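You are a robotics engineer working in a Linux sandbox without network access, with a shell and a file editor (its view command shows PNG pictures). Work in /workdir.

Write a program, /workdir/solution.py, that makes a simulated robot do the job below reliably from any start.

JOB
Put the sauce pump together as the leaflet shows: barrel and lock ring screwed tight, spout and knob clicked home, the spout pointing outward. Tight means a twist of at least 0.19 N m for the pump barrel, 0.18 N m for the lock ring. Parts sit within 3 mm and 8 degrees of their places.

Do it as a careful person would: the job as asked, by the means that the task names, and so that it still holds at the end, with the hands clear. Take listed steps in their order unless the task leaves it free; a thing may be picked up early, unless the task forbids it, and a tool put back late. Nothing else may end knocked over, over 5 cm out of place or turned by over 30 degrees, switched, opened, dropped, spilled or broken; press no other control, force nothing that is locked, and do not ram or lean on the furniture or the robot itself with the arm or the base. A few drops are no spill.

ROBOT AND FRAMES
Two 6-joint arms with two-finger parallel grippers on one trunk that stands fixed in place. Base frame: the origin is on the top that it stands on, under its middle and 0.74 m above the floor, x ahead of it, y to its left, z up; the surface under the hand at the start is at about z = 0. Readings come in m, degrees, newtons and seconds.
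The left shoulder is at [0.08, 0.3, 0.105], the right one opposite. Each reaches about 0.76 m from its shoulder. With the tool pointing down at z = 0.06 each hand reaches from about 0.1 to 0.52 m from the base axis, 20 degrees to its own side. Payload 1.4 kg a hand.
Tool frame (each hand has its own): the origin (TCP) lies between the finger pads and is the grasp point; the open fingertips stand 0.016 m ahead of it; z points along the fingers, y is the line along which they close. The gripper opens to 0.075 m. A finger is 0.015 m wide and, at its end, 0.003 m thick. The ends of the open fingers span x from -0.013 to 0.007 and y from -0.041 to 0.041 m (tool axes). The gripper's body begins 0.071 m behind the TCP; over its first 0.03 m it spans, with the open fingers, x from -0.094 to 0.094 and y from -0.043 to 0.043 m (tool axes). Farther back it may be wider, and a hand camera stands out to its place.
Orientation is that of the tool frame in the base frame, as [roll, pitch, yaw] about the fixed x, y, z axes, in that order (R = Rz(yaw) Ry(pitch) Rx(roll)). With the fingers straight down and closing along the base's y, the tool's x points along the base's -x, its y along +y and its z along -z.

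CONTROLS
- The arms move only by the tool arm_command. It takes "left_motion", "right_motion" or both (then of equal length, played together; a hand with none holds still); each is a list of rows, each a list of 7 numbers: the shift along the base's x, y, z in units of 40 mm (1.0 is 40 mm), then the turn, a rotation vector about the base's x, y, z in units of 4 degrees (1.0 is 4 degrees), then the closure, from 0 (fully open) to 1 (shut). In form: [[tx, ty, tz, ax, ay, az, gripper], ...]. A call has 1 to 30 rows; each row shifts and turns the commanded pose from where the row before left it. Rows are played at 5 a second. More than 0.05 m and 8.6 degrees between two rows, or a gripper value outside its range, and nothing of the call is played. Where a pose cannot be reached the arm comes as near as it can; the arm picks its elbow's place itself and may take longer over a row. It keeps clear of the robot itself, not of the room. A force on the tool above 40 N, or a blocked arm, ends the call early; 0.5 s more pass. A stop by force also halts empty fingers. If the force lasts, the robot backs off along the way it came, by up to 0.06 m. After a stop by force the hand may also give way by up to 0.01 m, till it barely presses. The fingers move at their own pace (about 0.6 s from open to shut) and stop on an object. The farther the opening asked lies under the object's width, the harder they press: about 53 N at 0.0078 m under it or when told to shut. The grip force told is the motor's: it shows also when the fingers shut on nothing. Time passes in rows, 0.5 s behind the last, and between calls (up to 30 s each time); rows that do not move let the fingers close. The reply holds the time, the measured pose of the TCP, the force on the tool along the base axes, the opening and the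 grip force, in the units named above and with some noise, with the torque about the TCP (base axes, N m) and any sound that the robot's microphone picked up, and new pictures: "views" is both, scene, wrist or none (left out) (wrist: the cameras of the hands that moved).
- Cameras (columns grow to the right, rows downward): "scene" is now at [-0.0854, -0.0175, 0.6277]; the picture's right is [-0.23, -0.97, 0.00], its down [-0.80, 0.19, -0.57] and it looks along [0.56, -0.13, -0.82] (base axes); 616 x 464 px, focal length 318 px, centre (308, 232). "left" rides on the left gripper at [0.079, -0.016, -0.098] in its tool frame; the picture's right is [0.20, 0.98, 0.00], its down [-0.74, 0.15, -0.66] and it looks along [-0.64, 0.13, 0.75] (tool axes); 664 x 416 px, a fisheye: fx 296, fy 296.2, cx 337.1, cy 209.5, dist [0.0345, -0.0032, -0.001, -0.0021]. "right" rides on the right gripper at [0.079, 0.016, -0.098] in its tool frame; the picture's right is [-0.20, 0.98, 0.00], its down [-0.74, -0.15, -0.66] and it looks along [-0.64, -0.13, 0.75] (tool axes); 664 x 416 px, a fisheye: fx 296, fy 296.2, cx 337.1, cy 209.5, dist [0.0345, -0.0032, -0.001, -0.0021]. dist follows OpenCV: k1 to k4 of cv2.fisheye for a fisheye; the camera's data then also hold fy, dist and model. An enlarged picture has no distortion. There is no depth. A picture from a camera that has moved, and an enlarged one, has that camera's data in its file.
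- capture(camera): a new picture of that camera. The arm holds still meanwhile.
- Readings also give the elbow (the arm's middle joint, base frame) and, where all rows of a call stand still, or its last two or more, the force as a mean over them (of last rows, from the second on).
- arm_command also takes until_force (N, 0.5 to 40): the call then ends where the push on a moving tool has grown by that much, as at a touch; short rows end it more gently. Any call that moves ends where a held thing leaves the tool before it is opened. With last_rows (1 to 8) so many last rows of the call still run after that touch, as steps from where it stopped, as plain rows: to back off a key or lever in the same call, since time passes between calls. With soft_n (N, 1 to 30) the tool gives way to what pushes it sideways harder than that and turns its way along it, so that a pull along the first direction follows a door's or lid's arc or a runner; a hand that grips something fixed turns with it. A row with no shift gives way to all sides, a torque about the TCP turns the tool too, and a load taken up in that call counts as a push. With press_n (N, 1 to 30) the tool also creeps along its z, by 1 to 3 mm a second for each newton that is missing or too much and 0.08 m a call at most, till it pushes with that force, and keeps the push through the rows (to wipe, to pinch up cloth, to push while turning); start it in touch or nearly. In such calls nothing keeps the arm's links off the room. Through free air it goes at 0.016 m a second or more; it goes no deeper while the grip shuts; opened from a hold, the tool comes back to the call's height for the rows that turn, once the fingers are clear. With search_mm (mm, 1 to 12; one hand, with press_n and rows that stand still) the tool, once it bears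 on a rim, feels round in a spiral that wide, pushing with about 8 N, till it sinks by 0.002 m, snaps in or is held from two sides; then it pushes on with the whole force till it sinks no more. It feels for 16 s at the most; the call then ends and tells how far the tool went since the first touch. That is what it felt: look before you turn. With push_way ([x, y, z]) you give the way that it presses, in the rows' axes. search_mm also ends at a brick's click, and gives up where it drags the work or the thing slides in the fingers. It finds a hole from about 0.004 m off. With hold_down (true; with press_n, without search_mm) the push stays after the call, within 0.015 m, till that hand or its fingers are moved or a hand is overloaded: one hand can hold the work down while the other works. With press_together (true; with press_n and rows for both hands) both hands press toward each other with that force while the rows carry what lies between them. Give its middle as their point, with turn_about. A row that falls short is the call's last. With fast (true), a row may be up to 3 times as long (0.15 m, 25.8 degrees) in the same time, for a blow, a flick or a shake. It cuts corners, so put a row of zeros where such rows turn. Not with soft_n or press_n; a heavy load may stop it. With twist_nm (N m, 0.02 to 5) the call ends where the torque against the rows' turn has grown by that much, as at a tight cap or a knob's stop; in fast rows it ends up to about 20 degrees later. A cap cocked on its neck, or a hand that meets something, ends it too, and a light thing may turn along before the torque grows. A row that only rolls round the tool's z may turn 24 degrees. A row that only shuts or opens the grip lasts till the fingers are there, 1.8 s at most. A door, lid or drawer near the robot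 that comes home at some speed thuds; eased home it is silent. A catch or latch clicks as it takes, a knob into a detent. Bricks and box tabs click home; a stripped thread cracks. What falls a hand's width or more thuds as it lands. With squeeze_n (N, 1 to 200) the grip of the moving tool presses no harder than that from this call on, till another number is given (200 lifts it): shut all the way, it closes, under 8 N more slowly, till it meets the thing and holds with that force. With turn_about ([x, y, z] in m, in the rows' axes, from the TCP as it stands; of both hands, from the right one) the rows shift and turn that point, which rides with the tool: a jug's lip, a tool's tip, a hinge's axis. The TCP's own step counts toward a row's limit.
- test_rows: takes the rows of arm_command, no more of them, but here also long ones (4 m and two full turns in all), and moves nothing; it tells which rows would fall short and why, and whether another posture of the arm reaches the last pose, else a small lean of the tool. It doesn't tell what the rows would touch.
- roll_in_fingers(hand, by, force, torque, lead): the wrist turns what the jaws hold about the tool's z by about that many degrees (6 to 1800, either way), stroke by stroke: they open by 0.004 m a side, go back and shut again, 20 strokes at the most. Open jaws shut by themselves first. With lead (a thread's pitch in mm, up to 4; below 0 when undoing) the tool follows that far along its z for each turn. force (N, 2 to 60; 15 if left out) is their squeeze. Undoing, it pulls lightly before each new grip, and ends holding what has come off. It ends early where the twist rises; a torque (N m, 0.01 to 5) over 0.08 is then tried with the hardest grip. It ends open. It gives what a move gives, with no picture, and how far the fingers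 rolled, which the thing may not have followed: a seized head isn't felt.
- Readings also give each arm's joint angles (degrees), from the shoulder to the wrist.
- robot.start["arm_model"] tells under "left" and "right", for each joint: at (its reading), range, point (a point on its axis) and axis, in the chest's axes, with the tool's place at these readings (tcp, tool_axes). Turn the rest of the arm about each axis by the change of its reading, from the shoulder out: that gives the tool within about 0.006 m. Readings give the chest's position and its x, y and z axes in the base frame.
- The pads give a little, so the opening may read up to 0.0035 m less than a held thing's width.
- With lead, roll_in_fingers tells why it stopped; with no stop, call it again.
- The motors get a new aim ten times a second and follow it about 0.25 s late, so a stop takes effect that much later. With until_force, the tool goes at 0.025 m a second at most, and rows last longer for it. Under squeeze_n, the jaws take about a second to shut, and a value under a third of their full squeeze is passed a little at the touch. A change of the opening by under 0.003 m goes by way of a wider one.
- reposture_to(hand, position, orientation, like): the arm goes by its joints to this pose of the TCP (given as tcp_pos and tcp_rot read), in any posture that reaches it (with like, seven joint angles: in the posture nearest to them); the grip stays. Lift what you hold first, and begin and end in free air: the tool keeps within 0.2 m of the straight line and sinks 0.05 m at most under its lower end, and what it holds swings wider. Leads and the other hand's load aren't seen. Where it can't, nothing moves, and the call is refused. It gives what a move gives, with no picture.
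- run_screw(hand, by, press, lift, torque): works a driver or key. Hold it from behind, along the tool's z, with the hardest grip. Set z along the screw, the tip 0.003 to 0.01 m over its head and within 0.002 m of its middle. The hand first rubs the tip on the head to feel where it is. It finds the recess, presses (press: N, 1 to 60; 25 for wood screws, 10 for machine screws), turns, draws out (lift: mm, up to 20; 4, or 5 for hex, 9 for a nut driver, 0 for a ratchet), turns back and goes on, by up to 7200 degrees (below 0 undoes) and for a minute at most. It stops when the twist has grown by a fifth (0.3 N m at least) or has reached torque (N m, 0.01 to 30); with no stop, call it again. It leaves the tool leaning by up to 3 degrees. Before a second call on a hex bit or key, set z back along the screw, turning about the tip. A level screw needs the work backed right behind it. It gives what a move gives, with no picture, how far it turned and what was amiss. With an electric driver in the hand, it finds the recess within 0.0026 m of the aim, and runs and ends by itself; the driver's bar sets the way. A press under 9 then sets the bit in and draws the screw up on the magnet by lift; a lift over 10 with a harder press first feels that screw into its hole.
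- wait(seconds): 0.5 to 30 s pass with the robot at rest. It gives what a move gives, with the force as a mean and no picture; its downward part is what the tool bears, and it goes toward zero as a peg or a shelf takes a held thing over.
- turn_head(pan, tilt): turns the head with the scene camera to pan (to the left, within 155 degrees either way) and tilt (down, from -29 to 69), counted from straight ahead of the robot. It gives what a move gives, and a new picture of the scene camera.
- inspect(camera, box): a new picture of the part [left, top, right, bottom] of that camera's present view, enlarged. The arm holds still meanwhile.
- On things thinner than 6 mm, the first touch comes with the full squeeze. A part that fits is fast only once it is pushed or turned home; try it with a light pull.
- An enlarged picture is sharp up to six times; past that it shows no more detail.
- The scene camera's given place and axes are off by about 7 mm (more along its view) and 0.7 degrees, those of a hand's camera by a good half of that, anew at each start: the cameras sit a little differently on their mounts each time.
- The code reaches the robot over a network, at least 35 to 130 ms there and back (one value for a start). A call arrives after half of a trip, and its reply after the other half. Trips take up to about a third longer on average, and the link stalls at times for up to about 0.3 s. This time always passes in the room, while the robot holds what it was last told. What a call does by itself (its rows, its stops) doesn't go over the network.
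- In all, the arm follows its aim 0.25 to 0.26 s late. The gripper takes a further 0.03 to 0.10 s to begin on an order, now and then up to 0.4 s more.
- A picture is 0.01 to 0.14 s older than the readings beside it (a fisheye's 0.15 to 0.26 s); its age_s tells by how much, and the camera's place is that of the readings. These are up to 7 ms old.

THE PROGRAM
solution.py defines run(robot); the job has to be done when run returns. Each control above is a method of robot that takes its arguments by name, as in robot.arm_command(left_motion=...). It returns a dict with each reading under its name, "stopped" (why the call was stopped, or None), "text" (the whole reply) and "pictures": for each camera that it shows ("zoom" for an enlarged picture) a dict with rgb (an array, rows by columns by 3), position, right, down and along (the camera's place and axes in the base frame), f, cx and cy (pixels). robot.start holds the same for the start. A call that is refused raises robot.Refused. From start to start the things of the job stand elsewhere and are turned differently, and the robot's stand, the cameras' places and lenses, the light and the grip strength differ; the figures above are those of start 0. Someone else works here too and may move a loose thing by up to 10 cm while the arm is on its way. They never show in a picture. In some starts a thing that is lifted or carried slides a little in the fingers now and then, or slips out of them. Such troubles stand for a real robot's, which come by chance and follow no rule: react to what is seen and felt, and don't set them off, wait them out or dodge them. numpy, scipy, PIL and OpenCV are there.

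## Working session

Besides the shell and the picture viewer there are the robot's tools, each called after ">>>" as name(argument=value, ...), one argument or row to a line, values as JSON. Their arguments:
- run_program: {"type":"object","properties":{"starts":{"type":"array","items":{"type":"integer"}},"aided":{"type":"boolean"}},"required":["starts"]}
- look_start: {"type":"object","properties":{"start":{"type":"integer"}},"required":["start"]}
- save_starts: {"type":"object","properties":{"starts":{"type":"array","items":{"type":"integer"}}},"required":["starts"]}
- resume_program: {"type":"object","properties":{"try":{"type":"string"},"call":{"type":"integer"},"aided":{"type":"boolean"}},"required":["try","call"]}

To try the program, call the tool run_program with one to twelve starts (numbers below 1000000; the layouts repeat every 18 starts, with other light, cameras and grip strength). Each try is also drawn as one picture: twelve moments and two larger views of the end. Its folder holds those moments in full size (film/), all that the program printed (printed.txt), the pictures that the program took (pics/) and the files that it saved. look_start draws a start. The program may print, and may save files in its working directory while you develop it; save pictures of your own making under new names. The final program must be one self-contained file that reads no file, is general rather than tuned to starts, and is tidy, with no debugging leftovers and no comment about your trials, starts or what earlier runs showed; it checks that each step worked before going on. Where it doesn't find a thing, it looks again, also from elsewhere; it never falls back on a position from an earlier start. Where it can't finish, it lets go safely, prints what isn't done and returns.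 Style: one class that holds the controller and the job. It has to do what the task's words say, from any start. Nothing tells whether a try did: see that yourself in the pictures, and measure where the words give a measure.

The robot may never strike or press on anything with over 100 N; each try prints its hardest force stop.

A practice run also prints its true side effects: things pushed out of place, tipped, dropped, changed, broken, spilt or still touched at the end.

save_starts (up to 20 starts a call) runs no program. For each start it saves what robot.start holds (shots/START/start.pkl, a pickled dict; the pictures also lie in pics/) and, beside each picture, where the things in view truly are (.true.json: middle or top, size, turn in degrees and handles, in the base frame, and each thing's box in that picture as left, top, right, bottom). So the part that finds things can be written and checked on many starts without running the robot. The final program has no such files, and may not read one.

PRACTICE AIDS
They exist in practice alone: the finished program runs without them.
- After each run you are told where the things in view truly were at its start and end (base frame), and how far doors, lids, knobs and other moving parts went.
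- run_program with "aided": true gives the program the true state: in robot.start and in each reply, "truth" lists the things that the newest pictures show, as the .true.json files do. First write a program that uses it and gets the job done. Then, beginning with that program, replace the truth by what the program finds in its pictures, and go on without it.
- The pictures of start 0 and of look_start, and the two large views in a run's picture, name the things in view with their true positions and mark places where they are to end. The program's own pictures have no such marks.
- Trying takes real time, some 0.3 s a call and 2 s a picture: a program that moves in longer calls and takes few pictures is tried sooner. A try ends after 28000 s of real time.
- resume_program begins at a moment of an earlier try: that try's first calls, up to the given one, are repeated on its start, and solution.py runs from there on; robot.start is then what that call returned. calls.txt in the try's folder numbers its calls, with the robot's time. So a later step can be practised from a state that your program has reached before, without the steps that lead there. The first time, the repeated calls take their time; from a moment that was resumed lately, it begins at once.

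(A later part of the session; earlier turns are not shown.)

```bash
cd /workdir && cat src/35_parts* src/40_vision*
```

```text
# Each part stands on z = 0 with its main axis through the origin. The sizes are those of the edges
# that show in pictures.
COLLAR = Shape("yellow", [block(12, 0.4, 10, "tbs", 0.4)], [block(6.35, 0.3, 10, "tb", -0.8)])
SHAPES = {
    "foot": Shape("steel", [block(19.9, 2.6, 18.2, "tb", 0.85, 26, (35.9, 7.95)), block(15, 17, 29.9, "ts", 0.4),
                            block(13, 17, 43.7, "ts", 0.35, 58)],
                  [block(10.35, 18, 29.9, "t", -1.1), block(9.35, 18, 43.7, "t", -1.5, 58)]),
    "large ball": Shape("steel", pipe=pipe((0, 9.5, 9.5))),
    "small ball": Shape("steel", pipe=pipe((0, 6.5, 6.5))),
    "barrel": Shape("steel", [block(19.8, 0.2, 64, "bs"), block(24.9, 64, 67.9, "t", 0.4), block(18.5, 67, 99.8, "ts", 0.5)],
                    [block(15.3, 0, 99.8, "t", -1.2)]),
    "spring": Shape("wire", [block(14, 0, 35.5, "tbs")], wire=coil(13.15, 0.7, (-0.9, 0, 4.22, 5.1), (0.9, 2.45, 33.7, 35.3))),
    "plunger": Shape("white", [block(14.9, 1.5, 13.1, "tb"), block(14.9, 5.3, 8.8, "tb"), block(6, 12, 98.7, "ts", 1.15)]),
    "gasket": Shape("red", [block(25.85, 0.2, 7.85, "tbs", 0.35)], [block(18.9, 0.6, 7.85, "tb", -0.75)]),
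    "lid": Shape("black", [block(12, 0, 2.9, "tb", 0, 25, (58, 28)), block(25.1, 2, 13.2, "t")],
                 [block(18.95, 0, 13.2, "tb"), block(9.7, 0, 2.9, "tb", 0, 58)]),
    "ring": Shape("white", [block(24.6, 2.2, 16, "bs"), block(23.4, 0, 18.9, "t", 0.4), block(19.35, 15, 18.9, "t")],
                  [block(6.5, 14.8, 18.9, "tb"), block(18.8, 0, 13.8)]),
    "collar": COLLAR,
    "second collar": COLLAR,
    "knob": Shape("red", [block(16.8, 0.8, 5, "b"), block(16.85, 5, 11.6, "ts"), block(14.35, 11, 21.8, "t")]),
    "stand": Shape("green", [block(14, 5, 32.8, "ts"), block(6, 0, 5.8, "tb", 0, -52, (79, 24))],
                   [block(10.6, 5, 32.8, "t"), block(7, 4, 5.8, "t", 0, -112), block(4.9, 4, 5.8, "t", 0, -64)]),
    "spout": Shape("steel", [block(9, 0, 105, "bs")], pipe=pipe((0, 105, 9), (2.5, 114, 9), (13.8, 119.5, 9), (32.6, 119.4, 8.5),
                                                                (45.4, 116.8, 7.2), (52.3, 111.1, 6.7), (54.8, 102, 6.2))),
}
POST = Shape("black", [block(54, 0, 25), block(36, 25, 110), block(26, 110, 560)])
ARM_BASE = Shape("black", [block(5, 0, 6, half=(32, 96)), block(50, 0, 140)])
FIXTURES = [(POST, np.eye(4))] + [(ARM_BASE, standing(*shoulder(hand)[:2])) for hand in SIDE]


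# ---------------------------------------------------------------- finding shapes in pictures

LAMP_WAY = np.array([-0.6, 0.0, 0.8])
EDGE_DOUBT = 0.1 * MM


def edge_field(rgb, sigma):
    """For each pixel, the doubled direction of its edge as a vector whose length tends to 1.
    Soft shadows hardly count."""
    level, xx, xy, yy = (blurred(rgb.mean(-1), sigma) + 30) / 130, 0, 0, 0
    for channel in range(3):
        smooth = blurred(rgb[..., channel], sigma)
        gx, gy = (cv2.Sobel(smooth, -1, k, 1 - k, scale=1 / 8) / level for k in (1, 0))
        xx, xy, yy = xx + gx * gx / 3, xy + gx * gy / 3, yy + gy * gy / 3
    slope = np.sqrt(xx + yy) + 1e-6
    crest = np.maximum(slope - 0.9 * blurred(np.minimum(slope, 5 / sigma), 2.5 * sigma), 0) ** 2
    return np.dstack([xx - yy, 2 * xy]) * (crest / (crest + (0.8 / sigma) ** 2) / slope ** 2)[..., None]


def edge_normals(picture, points, tangents):
    pixels = project(picture, points)
    along = unit(project(picture, points + 1e-4 * tangents) - pixels)
    return pixels, np.stack([-along[..., 1], along[..., 0]], -1)


def agreement(field, pixels, normals):
    """From -1 to 1: how well the picture's edges run across these normals at these pixels."""
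    doubled = np.stack([normals[..., 0] ** 2 - normals[..., 1] ** 2, 2 * normals[..., 0] * normals[..., 1]], -1)
    return np.nan_to_num((sample(field, pixels) * doubled).sum(-1))


def pixels_per_metre(picture, point):
    return picture["f"] / norm(point - picture["pose"][:3, 3])


def window(picture, points, margin):
    """The part of a picture that shows these points and a margin round them."""
    pixels, border = project(picture, points), margin * pixels_per_metre(picture, points.mean(0)) + 20
    size = np.array(picture["rgb"].shape[1::-1])
    left, top = np.clip(pixels.min(0) - border, 0, size - 20).astype(int)
    right, bottom = np.clip(pixels.max(0) + border, 20, size).astype(int)
    return dict(picture, rgb=picture["rgb"][top:bottom, left:right], cx=picture["cx"] - left, cy=picture["cy"] - top)


def nearest_edges(picture, points, tangents, reach):
    """Rays to the edges next to outline points, and weights from 0 to 1 for how plain these are."""
    pixels, normals = edge_normals(picture, points, tangents)
    span = max(2.0, reach * pixels_per_metre(picture, points.mean(0)))
    step = max(0.5, span / 8)
    offsets = np.arange(-10, 11) * step
    strips = sample(blurred(picture["rgb"], max(0.8, step)), pixels[:, None] + offsets[:, None] * normals[:, None])
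    slope = norm(strips[:, 2:] - strips[:, :-2]) / (strips[:, 1:-1].mean(-1) + 30) * 40 / min(step, 1)
    slope = np.nan_to_num(slope)
    left, middle, right = slope[:, :-2], slope[:, 1:-1], slope[:, 2:]
    plain = np.where((middle > left) & (middle >= right), middle / (middle + 3), 0)
    best = np.arange(len(points)), np.argmax(plain * np.exp(-(offsets[2:-2] / span) ** 2), 1)
    peak = 0.5 * (left - right)[best] / np.minimum((left - 2 * middle + right)[best], -1e-6)
    found = pixels + (offsets[2:-2][best[1]] + step * np.clip(peak, -0.5, 0.5))[:, None] * normals
    return sight_lines(picture, found), plain[best] ** 2


def seen_outline(picture, shape, T, hidden=None, spacing=0.0025):
    """The outline that the picture should show of a shape, or a list of solids, at T, in the base frame."""
    eye = picture["pose"][:3, 3]
    points, tangents = (outline if isinstance(shape, Shape) else joint_outline)(shape, apply(inverse(T), eye), spacing)
    points, tangents = apply(T, points), tangents @ T[:3, :3].T
    pixels = project(picture, points)
    keep = ((pixels > 3) & (pixels < np.array(picture["rgb"].shape[1::-1]) - 3)).all(1)
    if hidden is not None:
        keep[keep] = hidden(sight_steps(points[keep], eye, 260)).min(1) > 0.3 * MM
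    return points[keep], tangents[keep]


def polish(picture, shape, T, pivot, spread, hidden=None, x=np.zeros(6), reaches=(1.2 * MM, 0.7 * MM, 0.5 * MM)):
    """Moves the shape from T, along and about the axes of pivot, onto the edges nearest to it."""
    def move(x):
        return pivot @ nudge(x) @ inverse(pivot)

    for reach in reaches:
        points, tangents = seen_outline(picture, shape, move(x) @ T, hidden)
        if len(points) < 8:
            break
        rays, weights = nearest_edges(picture, points, tangents, reach)
        depth, back = norm(points - picture["pose"][:3, 3]), inverse(move(x))

        def misses(x):
            M = move(x) @ back
            return off_line(picture["pose"], apply(M, points), tangents @ M[:3, :3].T, rays) * depth

        trust = weights ** 2 * min(0.25, 15 / len(points)) / EDGE_DOUBT ** 2
        slopes = np.stack([(misses(x + 0.01 * step) - misses(x)) / 0.01 for step in np.diag(spread)])
        for _ in range(5):
            left = misses(x)
            weighted = slopes * trust / (1 + (left / (0.3 * reach)) ** 2)
            x = x - spread * np.linalg.solve(weighted @ slopes.T + np.eye(6), weighted @ left + x / spread)
    return x


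def locate(picture, shape, T, pivot, spread, hidden=None):
    """The pose of a shape that stands near T, give or take spread along and about the axes of pivot, and a score
    from -1 to 1 for how well its outline lies on edges there; 0 if it is out of sight."""
    spread = np.maximum(spread, 1e-6)
    points, tangents = seen_outline(picture, shape, T, hidden)
    if len(points) < 12:
        return T, 0.0
    thin = slice(None, None, len(points) // 120 + 1)
    normals, local = edge_normals(picture, points, tangents)[1][thin], apply(inverse(pivot), points)[thin]
    sway = np.r_[np.ones(3), np.full(3, norm(local).mean())] * spread
    picture = window(picture, points, 5 * sway.max() + 5 * MM)
    scale, chance = pixels_per_metre(picture, points.mean(0)), np.random.default_rng(0)
    sigma = max(1.0, 0.2 * MM * scale)
    edges, trials = edge_field(picture["rgb"], sigma), np.zeros((1, 6))
    for blur, jitter in ((1.0 * MM, 1.3), (0.7 * MM, 1.5 * MM / sway), (0.4 * MM, 0.7 * MM / sway), (0.25 * MM, 0.3 * MM / sway)):
        jitter = jitter if len(trials) == 1 else np.minimum(jitter, 0.4)
        trials = np.vstack([trials, trials[chance.integers(len(trials), size=2000)] + chance.normal(size=(2000, 6)) * jitter])
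        moved = np.einsum("kij,nj->kni", rotation(trials[:, 3:] * spread[3:]), local) + (trials[:, :3] * spread[:3])[:, None]
        pixels = project(picture, moved, inverse(pivot) @ picture["pose"])
        score = agreement(blurred(edges, max(0.7, blur * scale)), pixels, normals).mean(1)
        trials = trials[np.argsort(-score * np.exp(-0.01 * (trials ** 2).sum(1)))[:int(80 * blur / MM)]]
    T = pivot @ nudge(polish(picture, shape, T, pivot, spread, hidden, trials[0] * spread)) @ inverse(pivot) @ T
    points, tangents = seen_outline(picture, shape, T, hidden)
    return T, agreement(blurred(edges, sigma / 2), *edge_normals(picture, points, tangents)).mean() if len(points) >= 12 else 0.0


def search_maps(picture, spots):
    """The picture's edges, and where it has each look of the parts, judged against the bench, which most spots show."""
    if "maps" not in picture:
        bench = np.nanmedian(sample(picture["rgb"], project(picture, spots[::7])), 0)
        mm = MM * pixels_per_metre(picture, spots.mean(0))
        edges, grey = blurred(edge_field(picture["rgb"], 1.0), max(0.7, 0.7 * mm)), picture["rgb"] @ (1 / (3 * bench))
        r, g, b = (blurred(picture["rgb"][..., channel], 0.8) / bench[channel] + 0.05 for channel in range(3))
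        masks = {"red": r > 1.7 * np.maximum(g, b), "yellow": (g > 1.9 * b) & (r > g) & (r < 1.7 * g),
                 "green": (g > 1.35 * r) & (g > 1.15 * b), "black": grey < 0.5}
        steel = ~np.any(list(masks.values()), 0)
        masks.update(steel=steel, white=steel & (grey > 0.9 * blurred(grey, 25 * mm)) & (grey > 0.85),
                     wire=blurred(np.abs(grey - blurred(grey, 1.5 * mm)), 3 * mm) > 0.035)
        picture["maps"] = edges, masks
    return picture["maps"]


def colour_probes(shape):
    """Points at which a picture from above shows the shape's colour."""
    b = next(b for b in shape.blocks if not b.half.any())
    return rim(b._replace(radius=b.radius - 2.5 * MM), b.high, 0.01)[0]


def round_core(shape):
    """The part of a shape that looks the same however it is turned."""
    blocks, bores = ([b for b in group if not b.half.any() and b.x == 0] for group in (shape.blocks, shape.bores))
    return shape._replace(blocks=blocks, bores=bores, wire=None)


def candidates(picture, shape, rest, spots, solids, count):
    """The likeliest poses, with their scores, for a shape whose resting pose is shifted to one of the spots."""
    probes, core, eye = apply(rest, colour_probes(shape)), round_core(shape), picture["pose"][:3, 3]
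    edges, masks = search_maps(picture, spots)
    mask = masks[shape.colour].astype(np.float32)
    colour = sum(np.nan_to_num(sample(mask, project(picture, spots + probe))) for probe in probes) / len(probes)
    keep = colour > 0.3
    keep[keep] = floor_distance(solids, spots[keep]) > 0.7 * core.blocks[0].radius
    spots, score = spots[keep], np.minimum(colour[keep] / 0.7, 1)
    cells = np.floor(spots[:, 0] / 0.06) * 100 + np.floor(spots[:, 1] / 0.06)
    for inside in (cells == cell for cell in np.unique(cells)):
        middle = spots[inside].mean(0)
        points, tangents = outline(core, apply(inverse(rest), eye - middle), 0.005)
        points, tangents = apply(rest, points), tangents @ rest[:3, :3].T
        normals = edge_normals(picture, points + middle, tangents)[1]
        score[inside] *= agreement(edges, project(picture, spots[inside, None] + points), normals).mean(1)
    best = []
    while len(best) < count and score.max(initial=0) > 0.1:
        spot = spots[score.argmax()]
        if (distance_to(solids, sight_steps(spot + probes, eye)).min(1) > 0).mean() > 0.4:
            best.append((shifted(rest, spot), score.max()))
        score[norm(spots - spot) < 0.008] = 0
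    return best


def best_turn(picture, shape, T):
    """The pose T, turned about its own z as fits the picture best."""
    picture = window(picture, T[None, :3, 3], extent(shape))
    field = blurred(edge_field(picture["rgb"], 1.0), max(0.7, 1.2 * MM * pixels_per_metre(picture, T[:3, 3])))
    points, tangents = outline(shape, UP, 0.005)
    poses = [T @ standing(0, 0, 0, turn) for turn in np.arange(0, 360, 2) * DEG]
    return max(poses, key=lambda T: agreement(field, *edge_normals(picture, apply(T, points), tangents @ T[:3, :3].T)).mean())


def mosaic(whole, tiles, f=1200.0):
    """Enlarged pictures of one camera joined into one, all as bright as its whole picture."""
    picture = {"pose": whole["pose"], "f": f, "cx": 0.96 * f, "cy": 0.52 * f}
    size = (int(1.92 * f), int(1.06 * f))
    total, weight = np.zeros((*size[::-1], 3), np.float32), np.full((*size[::-1], 1), 1e-6, np.float32)
    for tile in tiles:
        height, width = tile["rgb"].shape[:2]
        grid = np.array(list(product(range(10, width, 20), range(10, height, 20))), float)
        same = (grid - (tile["cx"], tile["cy"])) * whole["f"] / tile["f"] + (whole["cx"], whole["cy"])
        gain = np.nanmedian((sample(whole["rgb"], same) + 1) / (sample(tile["rgb"], grid) + 1), 0).astype(np.float32)
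        k = f / tile["f"]
        onto = np.array([[k, 0, picture["cx"] - 0.5 - k * (tile["cx"] - 0.5)], [0, k, picture["cy"] - 0.5 - k * (tile["cy"] - 0.5)]])
        inner = np.pad(np.ones((height - 2, width - 2), np.uint8), 1)
        fade = cv2.warpAffine(cv2.distanceTransform(inner, cv2.DIST_L1, 3), onto, size)[..., None]
        layer = cv2.warpAffine(tile["rgb"] * gain, onto, size, borderMode=cv2.BORDER_REPLICATE)
        total += np.multiply(layer, fade, out=layer)
        weight += fade
    return dict(picture, rgb=np.divide(total, weight, out=total))


def resting_spread(shape, T, shift, turn):
    """The doubt, along and about the axes of its footing, in the pose of a shape that rests on the bench at T.
    A spring's turn about its own axis is hard to tell."""
    if has_fallen(T):
        return np.array([1.5 * shift, 1.5 * shift, 0.3 * MM, DEG if shape.wire is None else 25 * DEG, 0.3 * DEG, turn])
    round_shape = all(b.x == 0 for b in shape.blocks) and (shape.pipe is None or len(shape.pipe) == 1)
    return np.array([shift, shift, 0, 0, 0, 25 * DEG if shape.wire is not None else 0 if round_shape else turn])


def shaded(eye, points, blockers, radius):
    """Which points on the bench are hidden from the eye by balls of this radius round the blockers."""
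    return cKDTree(unit(blockers - eye)).query(unit(points - eye))[0] < radius / norm(blockers - eye).mean()


def find_ball(picture, shape, spots, solids):
    """A ball is known by the glint of the lamps in it, whose size goes with its own."""
    radius, eye, grey = shape.pipe[0, 3], picture["pose"][:3, 3], picture["rgb"].mean(-1)
    window = 2 * int(0.008 * pixels_per_metre(picture, spots.mean(0))) + 1
    around = cv2.medianBlur(np.clip(grey, 1, 255).astype(np.uint8), min(window, 99)).astype(np.float32)
    bench = np.nanmedian(sample(grey, project(picture, spots[::7])))
    hot = ((blurred(grey, 0.7) > 1.45 * around + 10) & (around > 0.45 * bench) & (around < 1.15 * bench)).astype(np.uint8)
    count, blobs, _, centres = cv2.connectedComponentsWithStats(cv2.dilate(hot, np.ones((3, 3))))
    found, areas = [(None, 0.0)], np.bincount(blobs[hot > 0], minlength=count)
    for area, pixel, peak in zip(areas[1:], centres[1:] + 0.5, maximum(grey / around, blobs, range(1, count))):
        mirror = radius * unit(unit(eye - on_plane(picture, pixel)) + LAMP_WAY)
        glint = on_plane(picture, pixel, radius + mirror[2])
        T = standing(*(glint - mirror)[:2])
        likely = np.exp(-3 * np.log((area + 0.1) / (0.35 * (radius * pixels_per_metre(picture, glint)) ** 2)) ** 2)
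        if (peak > 1.9 and likely > 0.3 and norm(spots - T[:3, 3]).min() < 3 * MM and floor_distance(solids, T[None, :3, 3]) > 0.6 * radius
                and distance_to(solids, sight_steps(glint[None], eye)).min() > 1.5 * MM):
            T, score = locate(picture, shape, T, T, resting_spread(shape, T, 0.6 * MM, 0), lambda points: distance_to(solids, points))
            found.append((T, (score + 0.2) * likely))
    return max(found, key=lambda f: f[1])


def find_resting(picture, shape, spots, solids, rests=(np.eye(4),)):
    """The best pose for a shape that rests in one of these poses at one of the spots among solids, and a score up to 1."""
    if not shape.blocks:
        return find_ball(picture, shape, spots, solids)
    guesses = [guess for rest in rests for guess in candidates(picture, shape, rest, spots, solids, 5 if len(rests) == 1 else 1)]
    found = [(None, 0.0)]
    for T, _ in sorted(guesses, key=lambda guess: -guess[1])[:8]:
        spread = resting_spread(shape, T, 1.5 * MM, 3 * DEG)
        if shape.wire is not None or spread[5] and not has_fallen(T):
            T = best_turn(picture, shape, T)
        found.append(locate(picture, shape, T, footing(T), spread, lambda points: distance_to(solids, points)))
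    return max(found, key=lambda f: f[1])


def port_is_covered(picture, T, depth):
    """Whether a ball hides the black port of its seat, which is at T, by depth under the rim of its bore."""
    port = np.vstack([rim(block(radius, 0, 0), 2 * MM, MM)[0] for radius in (0.5, 1.5, 2.5)])
    inner, outer = (np.nanmedian(sample(picture["rgb"], project(picture, apply(T, points))))
                    for points in (port, rim(block(12, 0, 0), depth, 2 * MM)[0]))
    return inner > 0.38 * outer


def coils_show(picture, T, hidden):
    """Whether the coils of a spring at T show against the smooth wall of the barrel."""
    eye = apply(inverse(T), picture["pose"][:3, 3])
    points, tangents = (np.vstack(column) for column in zip(*(rim(block(13, 0, 0), z * MM, 2 * MM) for z in range(18, 35))))
    behind = points + (points - eye) * (points[:, 2:] - 8 * MM) / (eye[2] - points[:, 2:])
    points, tangents = apply(T, points), tangents @ T[:3, :3].T
    seen = (norm(behind[:, :2]) > SHAPES["barrel"].bores[0].radius) & (hidden(sight_steps(points, apply(T, eye))).min(1) > MM)
    edges = blurred(edge_field(picture["rgb"], 1.5), 1)
    return seen.any() and agreement(edges, *edge_normals(picture, points[seen], tangents[seen])).mean() > 0.3


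def leaflet_walls(picture, frame):
    """Points on the leaflets, which stand behind the tape frame and lean back."""
    xs, ys = frame[0] + frame[3] / 2 + np.arange(0.008, 0.2, 0.002), np.arange(-0.9, 0.9, 0.015)
    bench = np.median(sample(picture["rgb"], project(picture, tape_line(frame * (1, 1, 1, 0.7, 0.7))[0])), 0)
    light = np.nan_to_num(sample(picture["rgb"], project(picture, np.array([[(x, y, 0) for x in xs] for y in ys]))) / bench).min(-1)
    rise = light[:, 6:50] - light[:, :44]
    paper = median_filter((rise.max(1) > 0.2) & (np.percentile(light[:, 50:], 70, axis=1) > 1.1), 7)
    edge, points = xs[3 + np.argmax(rise > 0.5 * rise.max(1, keepdims=True), 1)], []
    sheets, count = label(paper | binary_closing(paper, np.ones(8)))
    for sheet in (sheets == k + 1 for k in range(count)):
        on = sheet & paper
        slope = np.clip(siegelslopes(edge[on], ys[on])[0], -0.06, 0.06) if on.sum() > 3 else 0.0
        front = np.percentile(edge[on] - slope * ys[on], 30)
        points += [(front + slope * y + 0.5 * z, y, z) for y in ys[sheet] for z in np.arange(0, 0.28, 0.015)]
    return np.reshape(points, (-1, 3))


def bench_spots(frame, walls):
    """Places where a part may stand: before the leaflets, and not in the next kit's frame on the right."""
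    xs, ys = np.arange(-0.05, frame[0] + 0.25, 0.002), np.arange(-0.6, 0.6, 0.002)
    feet = walls[walls[:, 2] == 0]
    ends = [feet[np.abs(feet[:, 1] - y) < 0.01, 0].min(initial=1.0) - 0.008 for y in ys]
    spots = np.array([(x, y, 0.0) for y, end in zip(ys, ends) for x in xs[xs < end]])
    next_frame = (spots[:, 1] < frame[1] - 0.38) & (spots[:, 0] > frame[0] - 0.125)
    return spots[~next_frame & (floor_distance(FIXTURES, spots) > 0)]


def next_kit(frame):
    """Points over the parts of the next kit, which are all low."""
    return np.array(list(product(frame[0] + np.arange(-0.13, 0.15, 0.02), frame[1] - np.arange(0.39, 0.8, 0.02), (0.02, 0.05))))
```

```bash
cd /workdir && cat src/50_planning*
```

```text
# ---------------------------------------------------------------- planning

Arm = namedtuple("Arm", "hand errors mount")
SAFE_LEVEL = 0.13
SURFACES = {name: surface(shape) for name, shape in SHAPES.items()}
FIXTURE_POINTS = np.vstack([apply(T, surface(shape, 0.015)) for shape, T in FIXTURES])
HAND_CORNERS = MM * np.array([(x, y, z) for y in (-50, 50) for x, z in ((-94, -58), (8, -58))]
                             + [(x, 0, z) for x, z in ((84, -76), (104, -84), (112, -104), (-92, -58), (-33, -17))])


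def tool_pose(arm, q):
    """Where the fingers truly are at these joint readings."""
    return camera_pose(arm.hand, arm.errors, q, gravity_load(arm.hand, q)) @ inverse(arm.mount)


def joints_for(arm, T):
    """The joint readings at which the fingers truly are at T."""
    drawn = inverse(nudge(arm.errors[:6])) @ T @ arm.mount @ inverse(nominal_mount(arm.hand) @ nudge(arm.errors[18:]))
    q = joint_angles(arm.hand, drawn) - arm.errors[6:12]
    return q - arm.errors[12:18] * gravity_load(arm.hand, q)


def joint_limits(arm):
    """The readings between which the joints are in range, both as read and as they truly stand."""
    offsets = [arm.errors[6:12], np.zeros(6)] if arm.errors.any() else np.array([[-6], [6]]) * DEG
    return JOINT_LOW - np.min(offsets, 0), JOINT_HIGH - np.max(offsets, 0)


def joint_room(arm, q):
    low, high = joint_limits(arm)
    return np.minimum(q - low, high - q).min()


def between(A, B, share):
    """The pose at this share of the straight way from A to B."""
    turn = rotation(share * rotation_vector(B[:3, :3] @ A[:3, :3].T))
    return pose(turn @ A[:3, :3], A[:3, 3] + share * (B - A)[:3, 3])


def gap(A, B):
    """The distance and the angle between two poses."""
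    return norm((B - A)[:3, 3]), norm(rotation_vector(B[:3, :3] @ A[:3, :3].T))


def straight(A, B, step, turn_step):
    """Poses on the straight way from A to B, no farther apart than these steps; B is the last."""
    count = int(max(np.array(gap(A, B)) / (step, turn_step))) + 1
    return [between(A, B, (k + 1) / count) for k in range(count)]


def hand_clearance(hand, T, opening, obstacles, load=None):
    """How far the fingers, the gripper's body and the load keep from obstacle points; 0.03 if farther."""
    local = apply(inverse(T), obstacles)
    near = local[(np.abs(local - (0.008, 0, -0.09)) < (0.135, 0.11, 0.135)).all(1)]
    gaps = [finger_distance(near, opening), body_distance(hand, near) - 3 * MM, apply(T, HAND_CORNERS)[:, 2] - 3 * MM]
    if load is not None:
        shape, local = SHAPES[load.name], apply(inverse(load.place), local)
        gaps.append(distance(shape._replace(bores=()), local[norm(local) < extent(shape) + 0.03]))
    return np.concatenate(gaps).min(initial=0.03)


def arm_clearance(hand, q, obstacles):
    """How far the forearm and the wrist keep from obstacle points, and the hand from the upper arm."""
    frames = link_frames(hand, q)
    lift, elbow, pitch, wrist = (F[:3, 3] for F in frames[1:5])
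    high = obstacles[obstacles[:, 2] > min(pitch[2], wrist[2]) - 0.13]
    rods = ((elbow, pitch, 0.04), (pitch, wrist, 0.036), (wrist, apply(frames[4], (-0.065, 0, 0)), 0.033))
    own = rod_distance(apply(frames[-1], HAND_CORNERS), lift, elbow, 0.045)
    return np.concatenate([rod_distance(high, *rod) for rod in rods] + [own]).min(initial=0.03)


def travel_clearance(arm, q, opening, obstacles, load):
    """The least gap at these joint readings, the bench included."""
    T = tool_pose(arm, q)
    lowest = apply(T, [(x, y * (opening / 2 + 0.003), FINGER_TIP) for x in (-0.007, 0.007) for y in (-1, 1)])[:, 2].min()
    if load is not None:
        lowest = min(lowest, apply(T @ load.place, SURFACES[load.name])[:, 2].min())
    return min(lowest, hand_clearance(arm.hand, T, opening, obstacles, load), arm_clearance(arm.hand, q, obstacles))


def joint_steps(hand, knots, step):
    """Joint angles along the knots, so close that no part of the hand goes much farther than step."""
    path = []
    for a, b in zip(knots, knots[1:]):
        shift, turn = gap(link_frames(hand, a)[-1], link_frames(hand, b)[-1])
        count = int(max(shift, 0.22 * turn, 0.2 * np.abs(b - a).max(), 0.35 * abs(b[0] - a[0])) / step) + 1
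        path += list(a + (b - a) * np.arange(1, count + 1)[:, None] / count)
    return path


def free_way(arm, start, goal, opening, obstacles, load):
    """Knots of a way in joint space that keeps clear of the obstacles, or None. An empty hand goes above all
    loose parts if it can, since they may be moved; a load goes low, since it may fall."""
    def clearance(q):
        return travel_clearance(arm, q, opening, obstacles, load)

    def clear(a, b):
        steps = joint_steps(arm.hand, [a, b], 0.01)
        for q in steps[len(steps) // 2::4] + steps:
            places = link_frames(arm.hand, q)[-1][:3, 3]
            if clearance(q) < min([0.016] + [room - MM + 0.1 * norm(places - end) for end, room in ends]):
                return False
        return True

    def raised(q, height):
        return np.clip(joints_for(arm, shifted(tool_pose(arm, q), UP * height)), *joint_limits(arm))

    ends = [(link_frames(arm.hand, q)[-1][:3, 3], clearance(q)) for q in (start, goal)]
    heights = [tool_pose(arm, q)[2, 3] for q in (start, goal)]
    levels = sorted(min(heights) + np.arange(0, 0.35, 0.025), key=lambda level: load is None and level < SAFE_LEVEL)
    ways = [[start, *(raised(q, level - z) for q, z in zip((start, goal), heights) if z < level), goal] for level in levels]
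    chance = np.random.default_rng(0)
    for _ in range(150):
        sway = chance.normal(size=6) * (20, 20, 12, 8, 5, 20) * DEG
        vias = [raised(q, chance.uniform(0, 0.15)) + sway * chance.uniform() for q in (start, goal)]
        ways.append([start, *np.clip(vias, *joint_limits(arm)), goal])
    return next((way for way in ways if all(clear(a, b) for a, b in zip(way, way[1:]))), None)


# Where the fingers take a part: between two heights, across a width (mm), with a force (N), turned against it by one
# of some angles, and at one of some x on its own axes, of which the first is the best.
Grip = namedtuple("Grip", "low high width force turns xs", defaults=((0,), (0,)))
GRIPS = {"foot": Grip(2.5, 16, 56, 45, (0, 180), (26, 2, 50)), "large ball": Grip(2.5, 16.5, 19, 15), "small ball": Grip(2, 11, 13, 15),
         "barrel": Grip(72, 99, 37, 45), "spring": Grip(18, 35, 28, 15), "plunger": Grip(68, 97, 12, 25),
         "gasket": Grip(2, 7, 52, 15), "lid": Grip(5, 13, 50, 35, range(0, 360, 15)), "spout": Grip(86, 110, 18, 45, (0, 180)),
         "ring": Grip(3, 18, 49, 35), "collar": Grip(2, 9, 24, 15), "second collar": Grip(2, 9, 24, 15), "knob": Grip(4, 20, 34, 35)}
# How far a part leans when it has fallen over (degrees), and at which height on its axis the fingers then take it (mm).
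Fall = namedtuple("Fall", "lean hold")
FALLS = {"barrel": Fall(85.4, 86), "spring": Fall(90, 26), "plunger": Fall(96, 68), "spout": Fall(90, 72),
         "ring": Fall(90, 10), "collar": Fall(90, 5), "second collar": Fall(90, 5), "knob": Fall(90, 9)}
PITCH, SCREW_SPARE = 0.002, 0.014
# Where a part goes, in the order of the leaflet and in the foot's frame: at x, with its underside at these heights
# (mm). It comes sideways at a height that clears the pump, has to be in line at its entry, is let go at another height
# and ends at its home. It is pushed on with a force (N), or drops the last of the way if that is 0.
Seat = namedtuple("Seat", "x clear entry let_go home force")
SEATS = {"large ball": Seat(0, 30, 30, 29.5, 12, 0), "small ball": Seat(58, 45, 45, 44.5, 18, 0),
         "barrel": Seat(0, 30, 30, 24, 18, 7), "spring": Seat(0, 118, 118, 103, 30, 0), "plunger": Seat(0, 118, 118, 66, 66, 6),
         "gasket": Seat(0, 165, 118, 86, 86, 6), "lid": Seat(0, 165, 118, 94, 94, 6), "spout": Seat(58, 97, 97, 32, 32, 8),
         "ring": Seat(0, 165, 150, 114, 108, 6), "collar": Seat(0, 165, 165, 130, 127, 0),
         "second collar": Seat(0, 165, 165, 140, 137, 0), "knob": Seat(0, 165, 165, 155, 155, 8)}
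INNER_PARTS, SCREWED_PARTS, SNAPPED_PARTS = ("large ball", "small ball", "spring"), ("barrel", "ring"), ("spout", "knob")
# How far a fitted part may sit off its place, along and about its own axes.
PLAY = {"plunger": (0.2 * MM, 0.2 * MM, 0.2 * MM, DEG, DEG, 0), "lid": (0.3 * MM, 0.3 * MM, 0.2 * MM, 0.2 * DEG, 0.2 * DEG, 2 * DEG),
        "spout": (0.2 * MM, 0.2 * MM, 0.2 * MM, 0.3 * DEG, 0.3 * DEG, 2 * DEG)}
SPOUT_IN_STAND = pose(rot_y(2 * DEG), (-MM, 0, 4 * MM))       # it sags toward its hook
TILTS = (0, 10, 15, 20, 30, 40, -10, -20, -30)
Way = namedtuple("Way", "hand turn tilt hold")
Approach = namedtuple("Approach", "merit place tool opening lift")
Load = namedtuple("Load", "name place source")      # a held part, its pose in the tool frame, the approach that took it


def is_round(name):
    return len(GRIPS[name].turns) == 1


def top(name):
    return SURFACES[name][:, 2].max()


def bottom(name, T):
    return apply(T, SURFACES[name])[:, 2].min()


def fallen_poses(name):
    """The poses in which a part may lie on the bench with its middle over the origin."""
    rests = [pose(rot_y(FALLS[name].lean * DEG) @ rot_z(roll * DEG)) for roll in ((0,) if is_round(name) else (-87, 87))]
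    rests = [shifted(T, (-top(name) / 2, 0, -bottom(name, T))) for T in rests]
    return [standing(0, 0, 0, yaw * DEG) @ T for T in rests for yaw in range(0, 360, 5)]


def pinch(R, point, low):
    """The tool's pose with these axes at which the fingers lie on a point and reach down to the height low."""
    height = low - min(R[2] @ (x, 0, FINGER_TIP) for x in (-0.005, 0.005))
    along = (point[2] - height + R[2, 0] * MM) / R[2, 2]
    return pose(R, point - R @ (-MM, 0, along))


def grasp(name, turn, tilt, hold=0):
    """The tool's pose in the frame of a standing part that it holds with the jaws level."""
    grip = GRIPS[name]
    middle = (grip.low + min(grip.high, grip.low + 20)) / 2
    return pinch(tool_axes(turn * DEG, tilt * DEG), np.array([grip.xs[hold], 0, middle]) * MM, grip.low * MM)


def grasps(name, T):
    """The tool's poses in the frame of a part that rests at T, by turn, tilt and hold. On a fallen part the fingers
    lean toward its base, so that they still come from above when it has been stood up."""
    if not has_fallen(T):
        return {key: grasp(name, *key) for key in product(GRIPS[name].turns, TILTS, range(len(GRIPS[name].xs)))}
    point, along = apply(T, UP * FALLS[name].hold * MM), heading(footing(T))
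    return {(turn, 90 - abs(tilt), 0): inverse(T) @ pinch(tool_axes(along + turn * DEG, tilt * DEG), point, max(point[2] - 0.01, 2.5 * MM))
            for turn, tilt in ((180, 40), (180, 32), (180, 24), (0, -32), (0, -24))}


def off_bench(T):
    """The tool pose T, raised as far as the gripper's body needs to keep off the bench."""
    return shifted(T, UP * max(6 * MM - apply(T, HAND_CORNERS)[:, 2].min(), 0))


def turned_copies(name, T):
    """The poses that are as good as T for this part."""
    return [T @ standing(0, 0, 0, yaw * DEG) for yaw in (range(0, 360, 15) if is_round(name) and not has_fallen(T) else (0,))]


def posture_merit(arm, T, lift):
    """How easy it is for the arm to come straight down onto T; None if it cannot."""
    low, high = joints_for(arm, T), joints_for(arm, shifted(T, UP * lift))
    room = min(joint_room(arm, low), joint_room(arm, high))
    return None if room < 1.5 * DEG else min(room / (12 * DEG), 1) - 0.4 * abs(low[4]) - 0.25 * abs(low[5])


def best_approach(arm, name, places, held, lift, obstacles, spares=(0.016, 0.008)):
    """Of the part's places, the one where the arm can best open and shut its fingers on it, and rise by lift."""
    width, best = GRIPS[name].width * MM, None
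    near = obstacles[norm(obstacles[:, :2] - places[0][:2, 3]) < 0.3]
    merits = [(posture_merit(arm, place @ held, lift), k) for k, place in enumerate(places)]
    for merit, k in sorted((entry for entry in merits if entry[0] is not None), reverse=True):
        if best is not None and merit + 2 < best.merit:
            break
        T = places[k] @ held
        if arm_clearance(arm.hand, joints_for(arm, T), obstacles) < 0.012:
            continue
        for spare in spares:
            room = min(hand_clearance(arm.hand, shifted(T, UP * z), opening, near)
                       for z, opening in ((0, width), (0, width + spare), (lift / 2, width + spare), (lift, width + spare)))
            total = merit + 1.5 * min(room / 0.012, 1) + 0.5 * spare / spares[0]
            if room > 2 * MM and (best is None or total > best.merit):
                best = Approach(total, places[k], T, width + spare, lift)
            if room > 0.012:
                break
    return best


def best_way(takes, puts):
    """The way of holding a part that suits both sets of approaches best, or None."""
    return max((way for way in takes if way in puts), default=None,
               key=lambda way: takes[way].merit + puts[way].merit - abs(way.tilt) / 20 - 2 * bool(way.hold))


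def pick_lift(name):
    """How far the fingers rise from their grip to be clear of the part."""
    return top(name) - GRIPS[name].low * MM + 0.015


def seat_lift(name):
    return max((SEATS[name].clear - SEATS[name].let_go + 10) * MM, pick_lift(name))


def in_line(name, height):
    """The pose, in the foot's frame, of a part in line with its seat at this height in mm."""
    return standing(SEATS[name].x * MM, 0, height * MM)


def built_before(name):
    """Points on the pump, in the foot's frame, as it stands when this part's turn has come."""
    earlier = list(SEATS)[:list(SEATS).index(name)]
    return np.vstack([SURFACES["foot"]] + [apply(in_line(part, SEATS[part].home), SURFACES[part]) for part in earlier])


TOWERS = {name: cKDTree(points[points[:, 2] > 0.05, :2]) for name in SEATS for points in [built_before(name)]}
SITES = [standing(x, y, 0, yaw * DEG) for x, y, yaw
         in product(np.arange(0.16, 0.29, 0.02), np.arange(-0.06, 0.07, 0.02), (-110, -90, -70, 70, 90, 110))]


def hinders(name, T, site):
    """Whether a loose part is too near to this site for the work there, or to be taken when its turn has come."""
    local = inverse(site) @ T
    room = floor_distance([(SHAPES["foot"], np.eye(4))], apply(local, SURFACES[name][::3])).min()
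    return room < (0.06 if top(name) > 0.05 else 0.02) or (name in TOWERS and TOWERS[name].query(local[:2, 3])[0] < 0.065)


def awkwardness(site):
    """0 for the site at which both arms work best, and about 1 at the edge of those that will do."""
    return max(abs(site[0, 3] - 0.22) / 0.06, abs(site[1, 3]) / 0.06, abs(abs(heading(site)) - 90 * DEG) / (20 * DEG))
```

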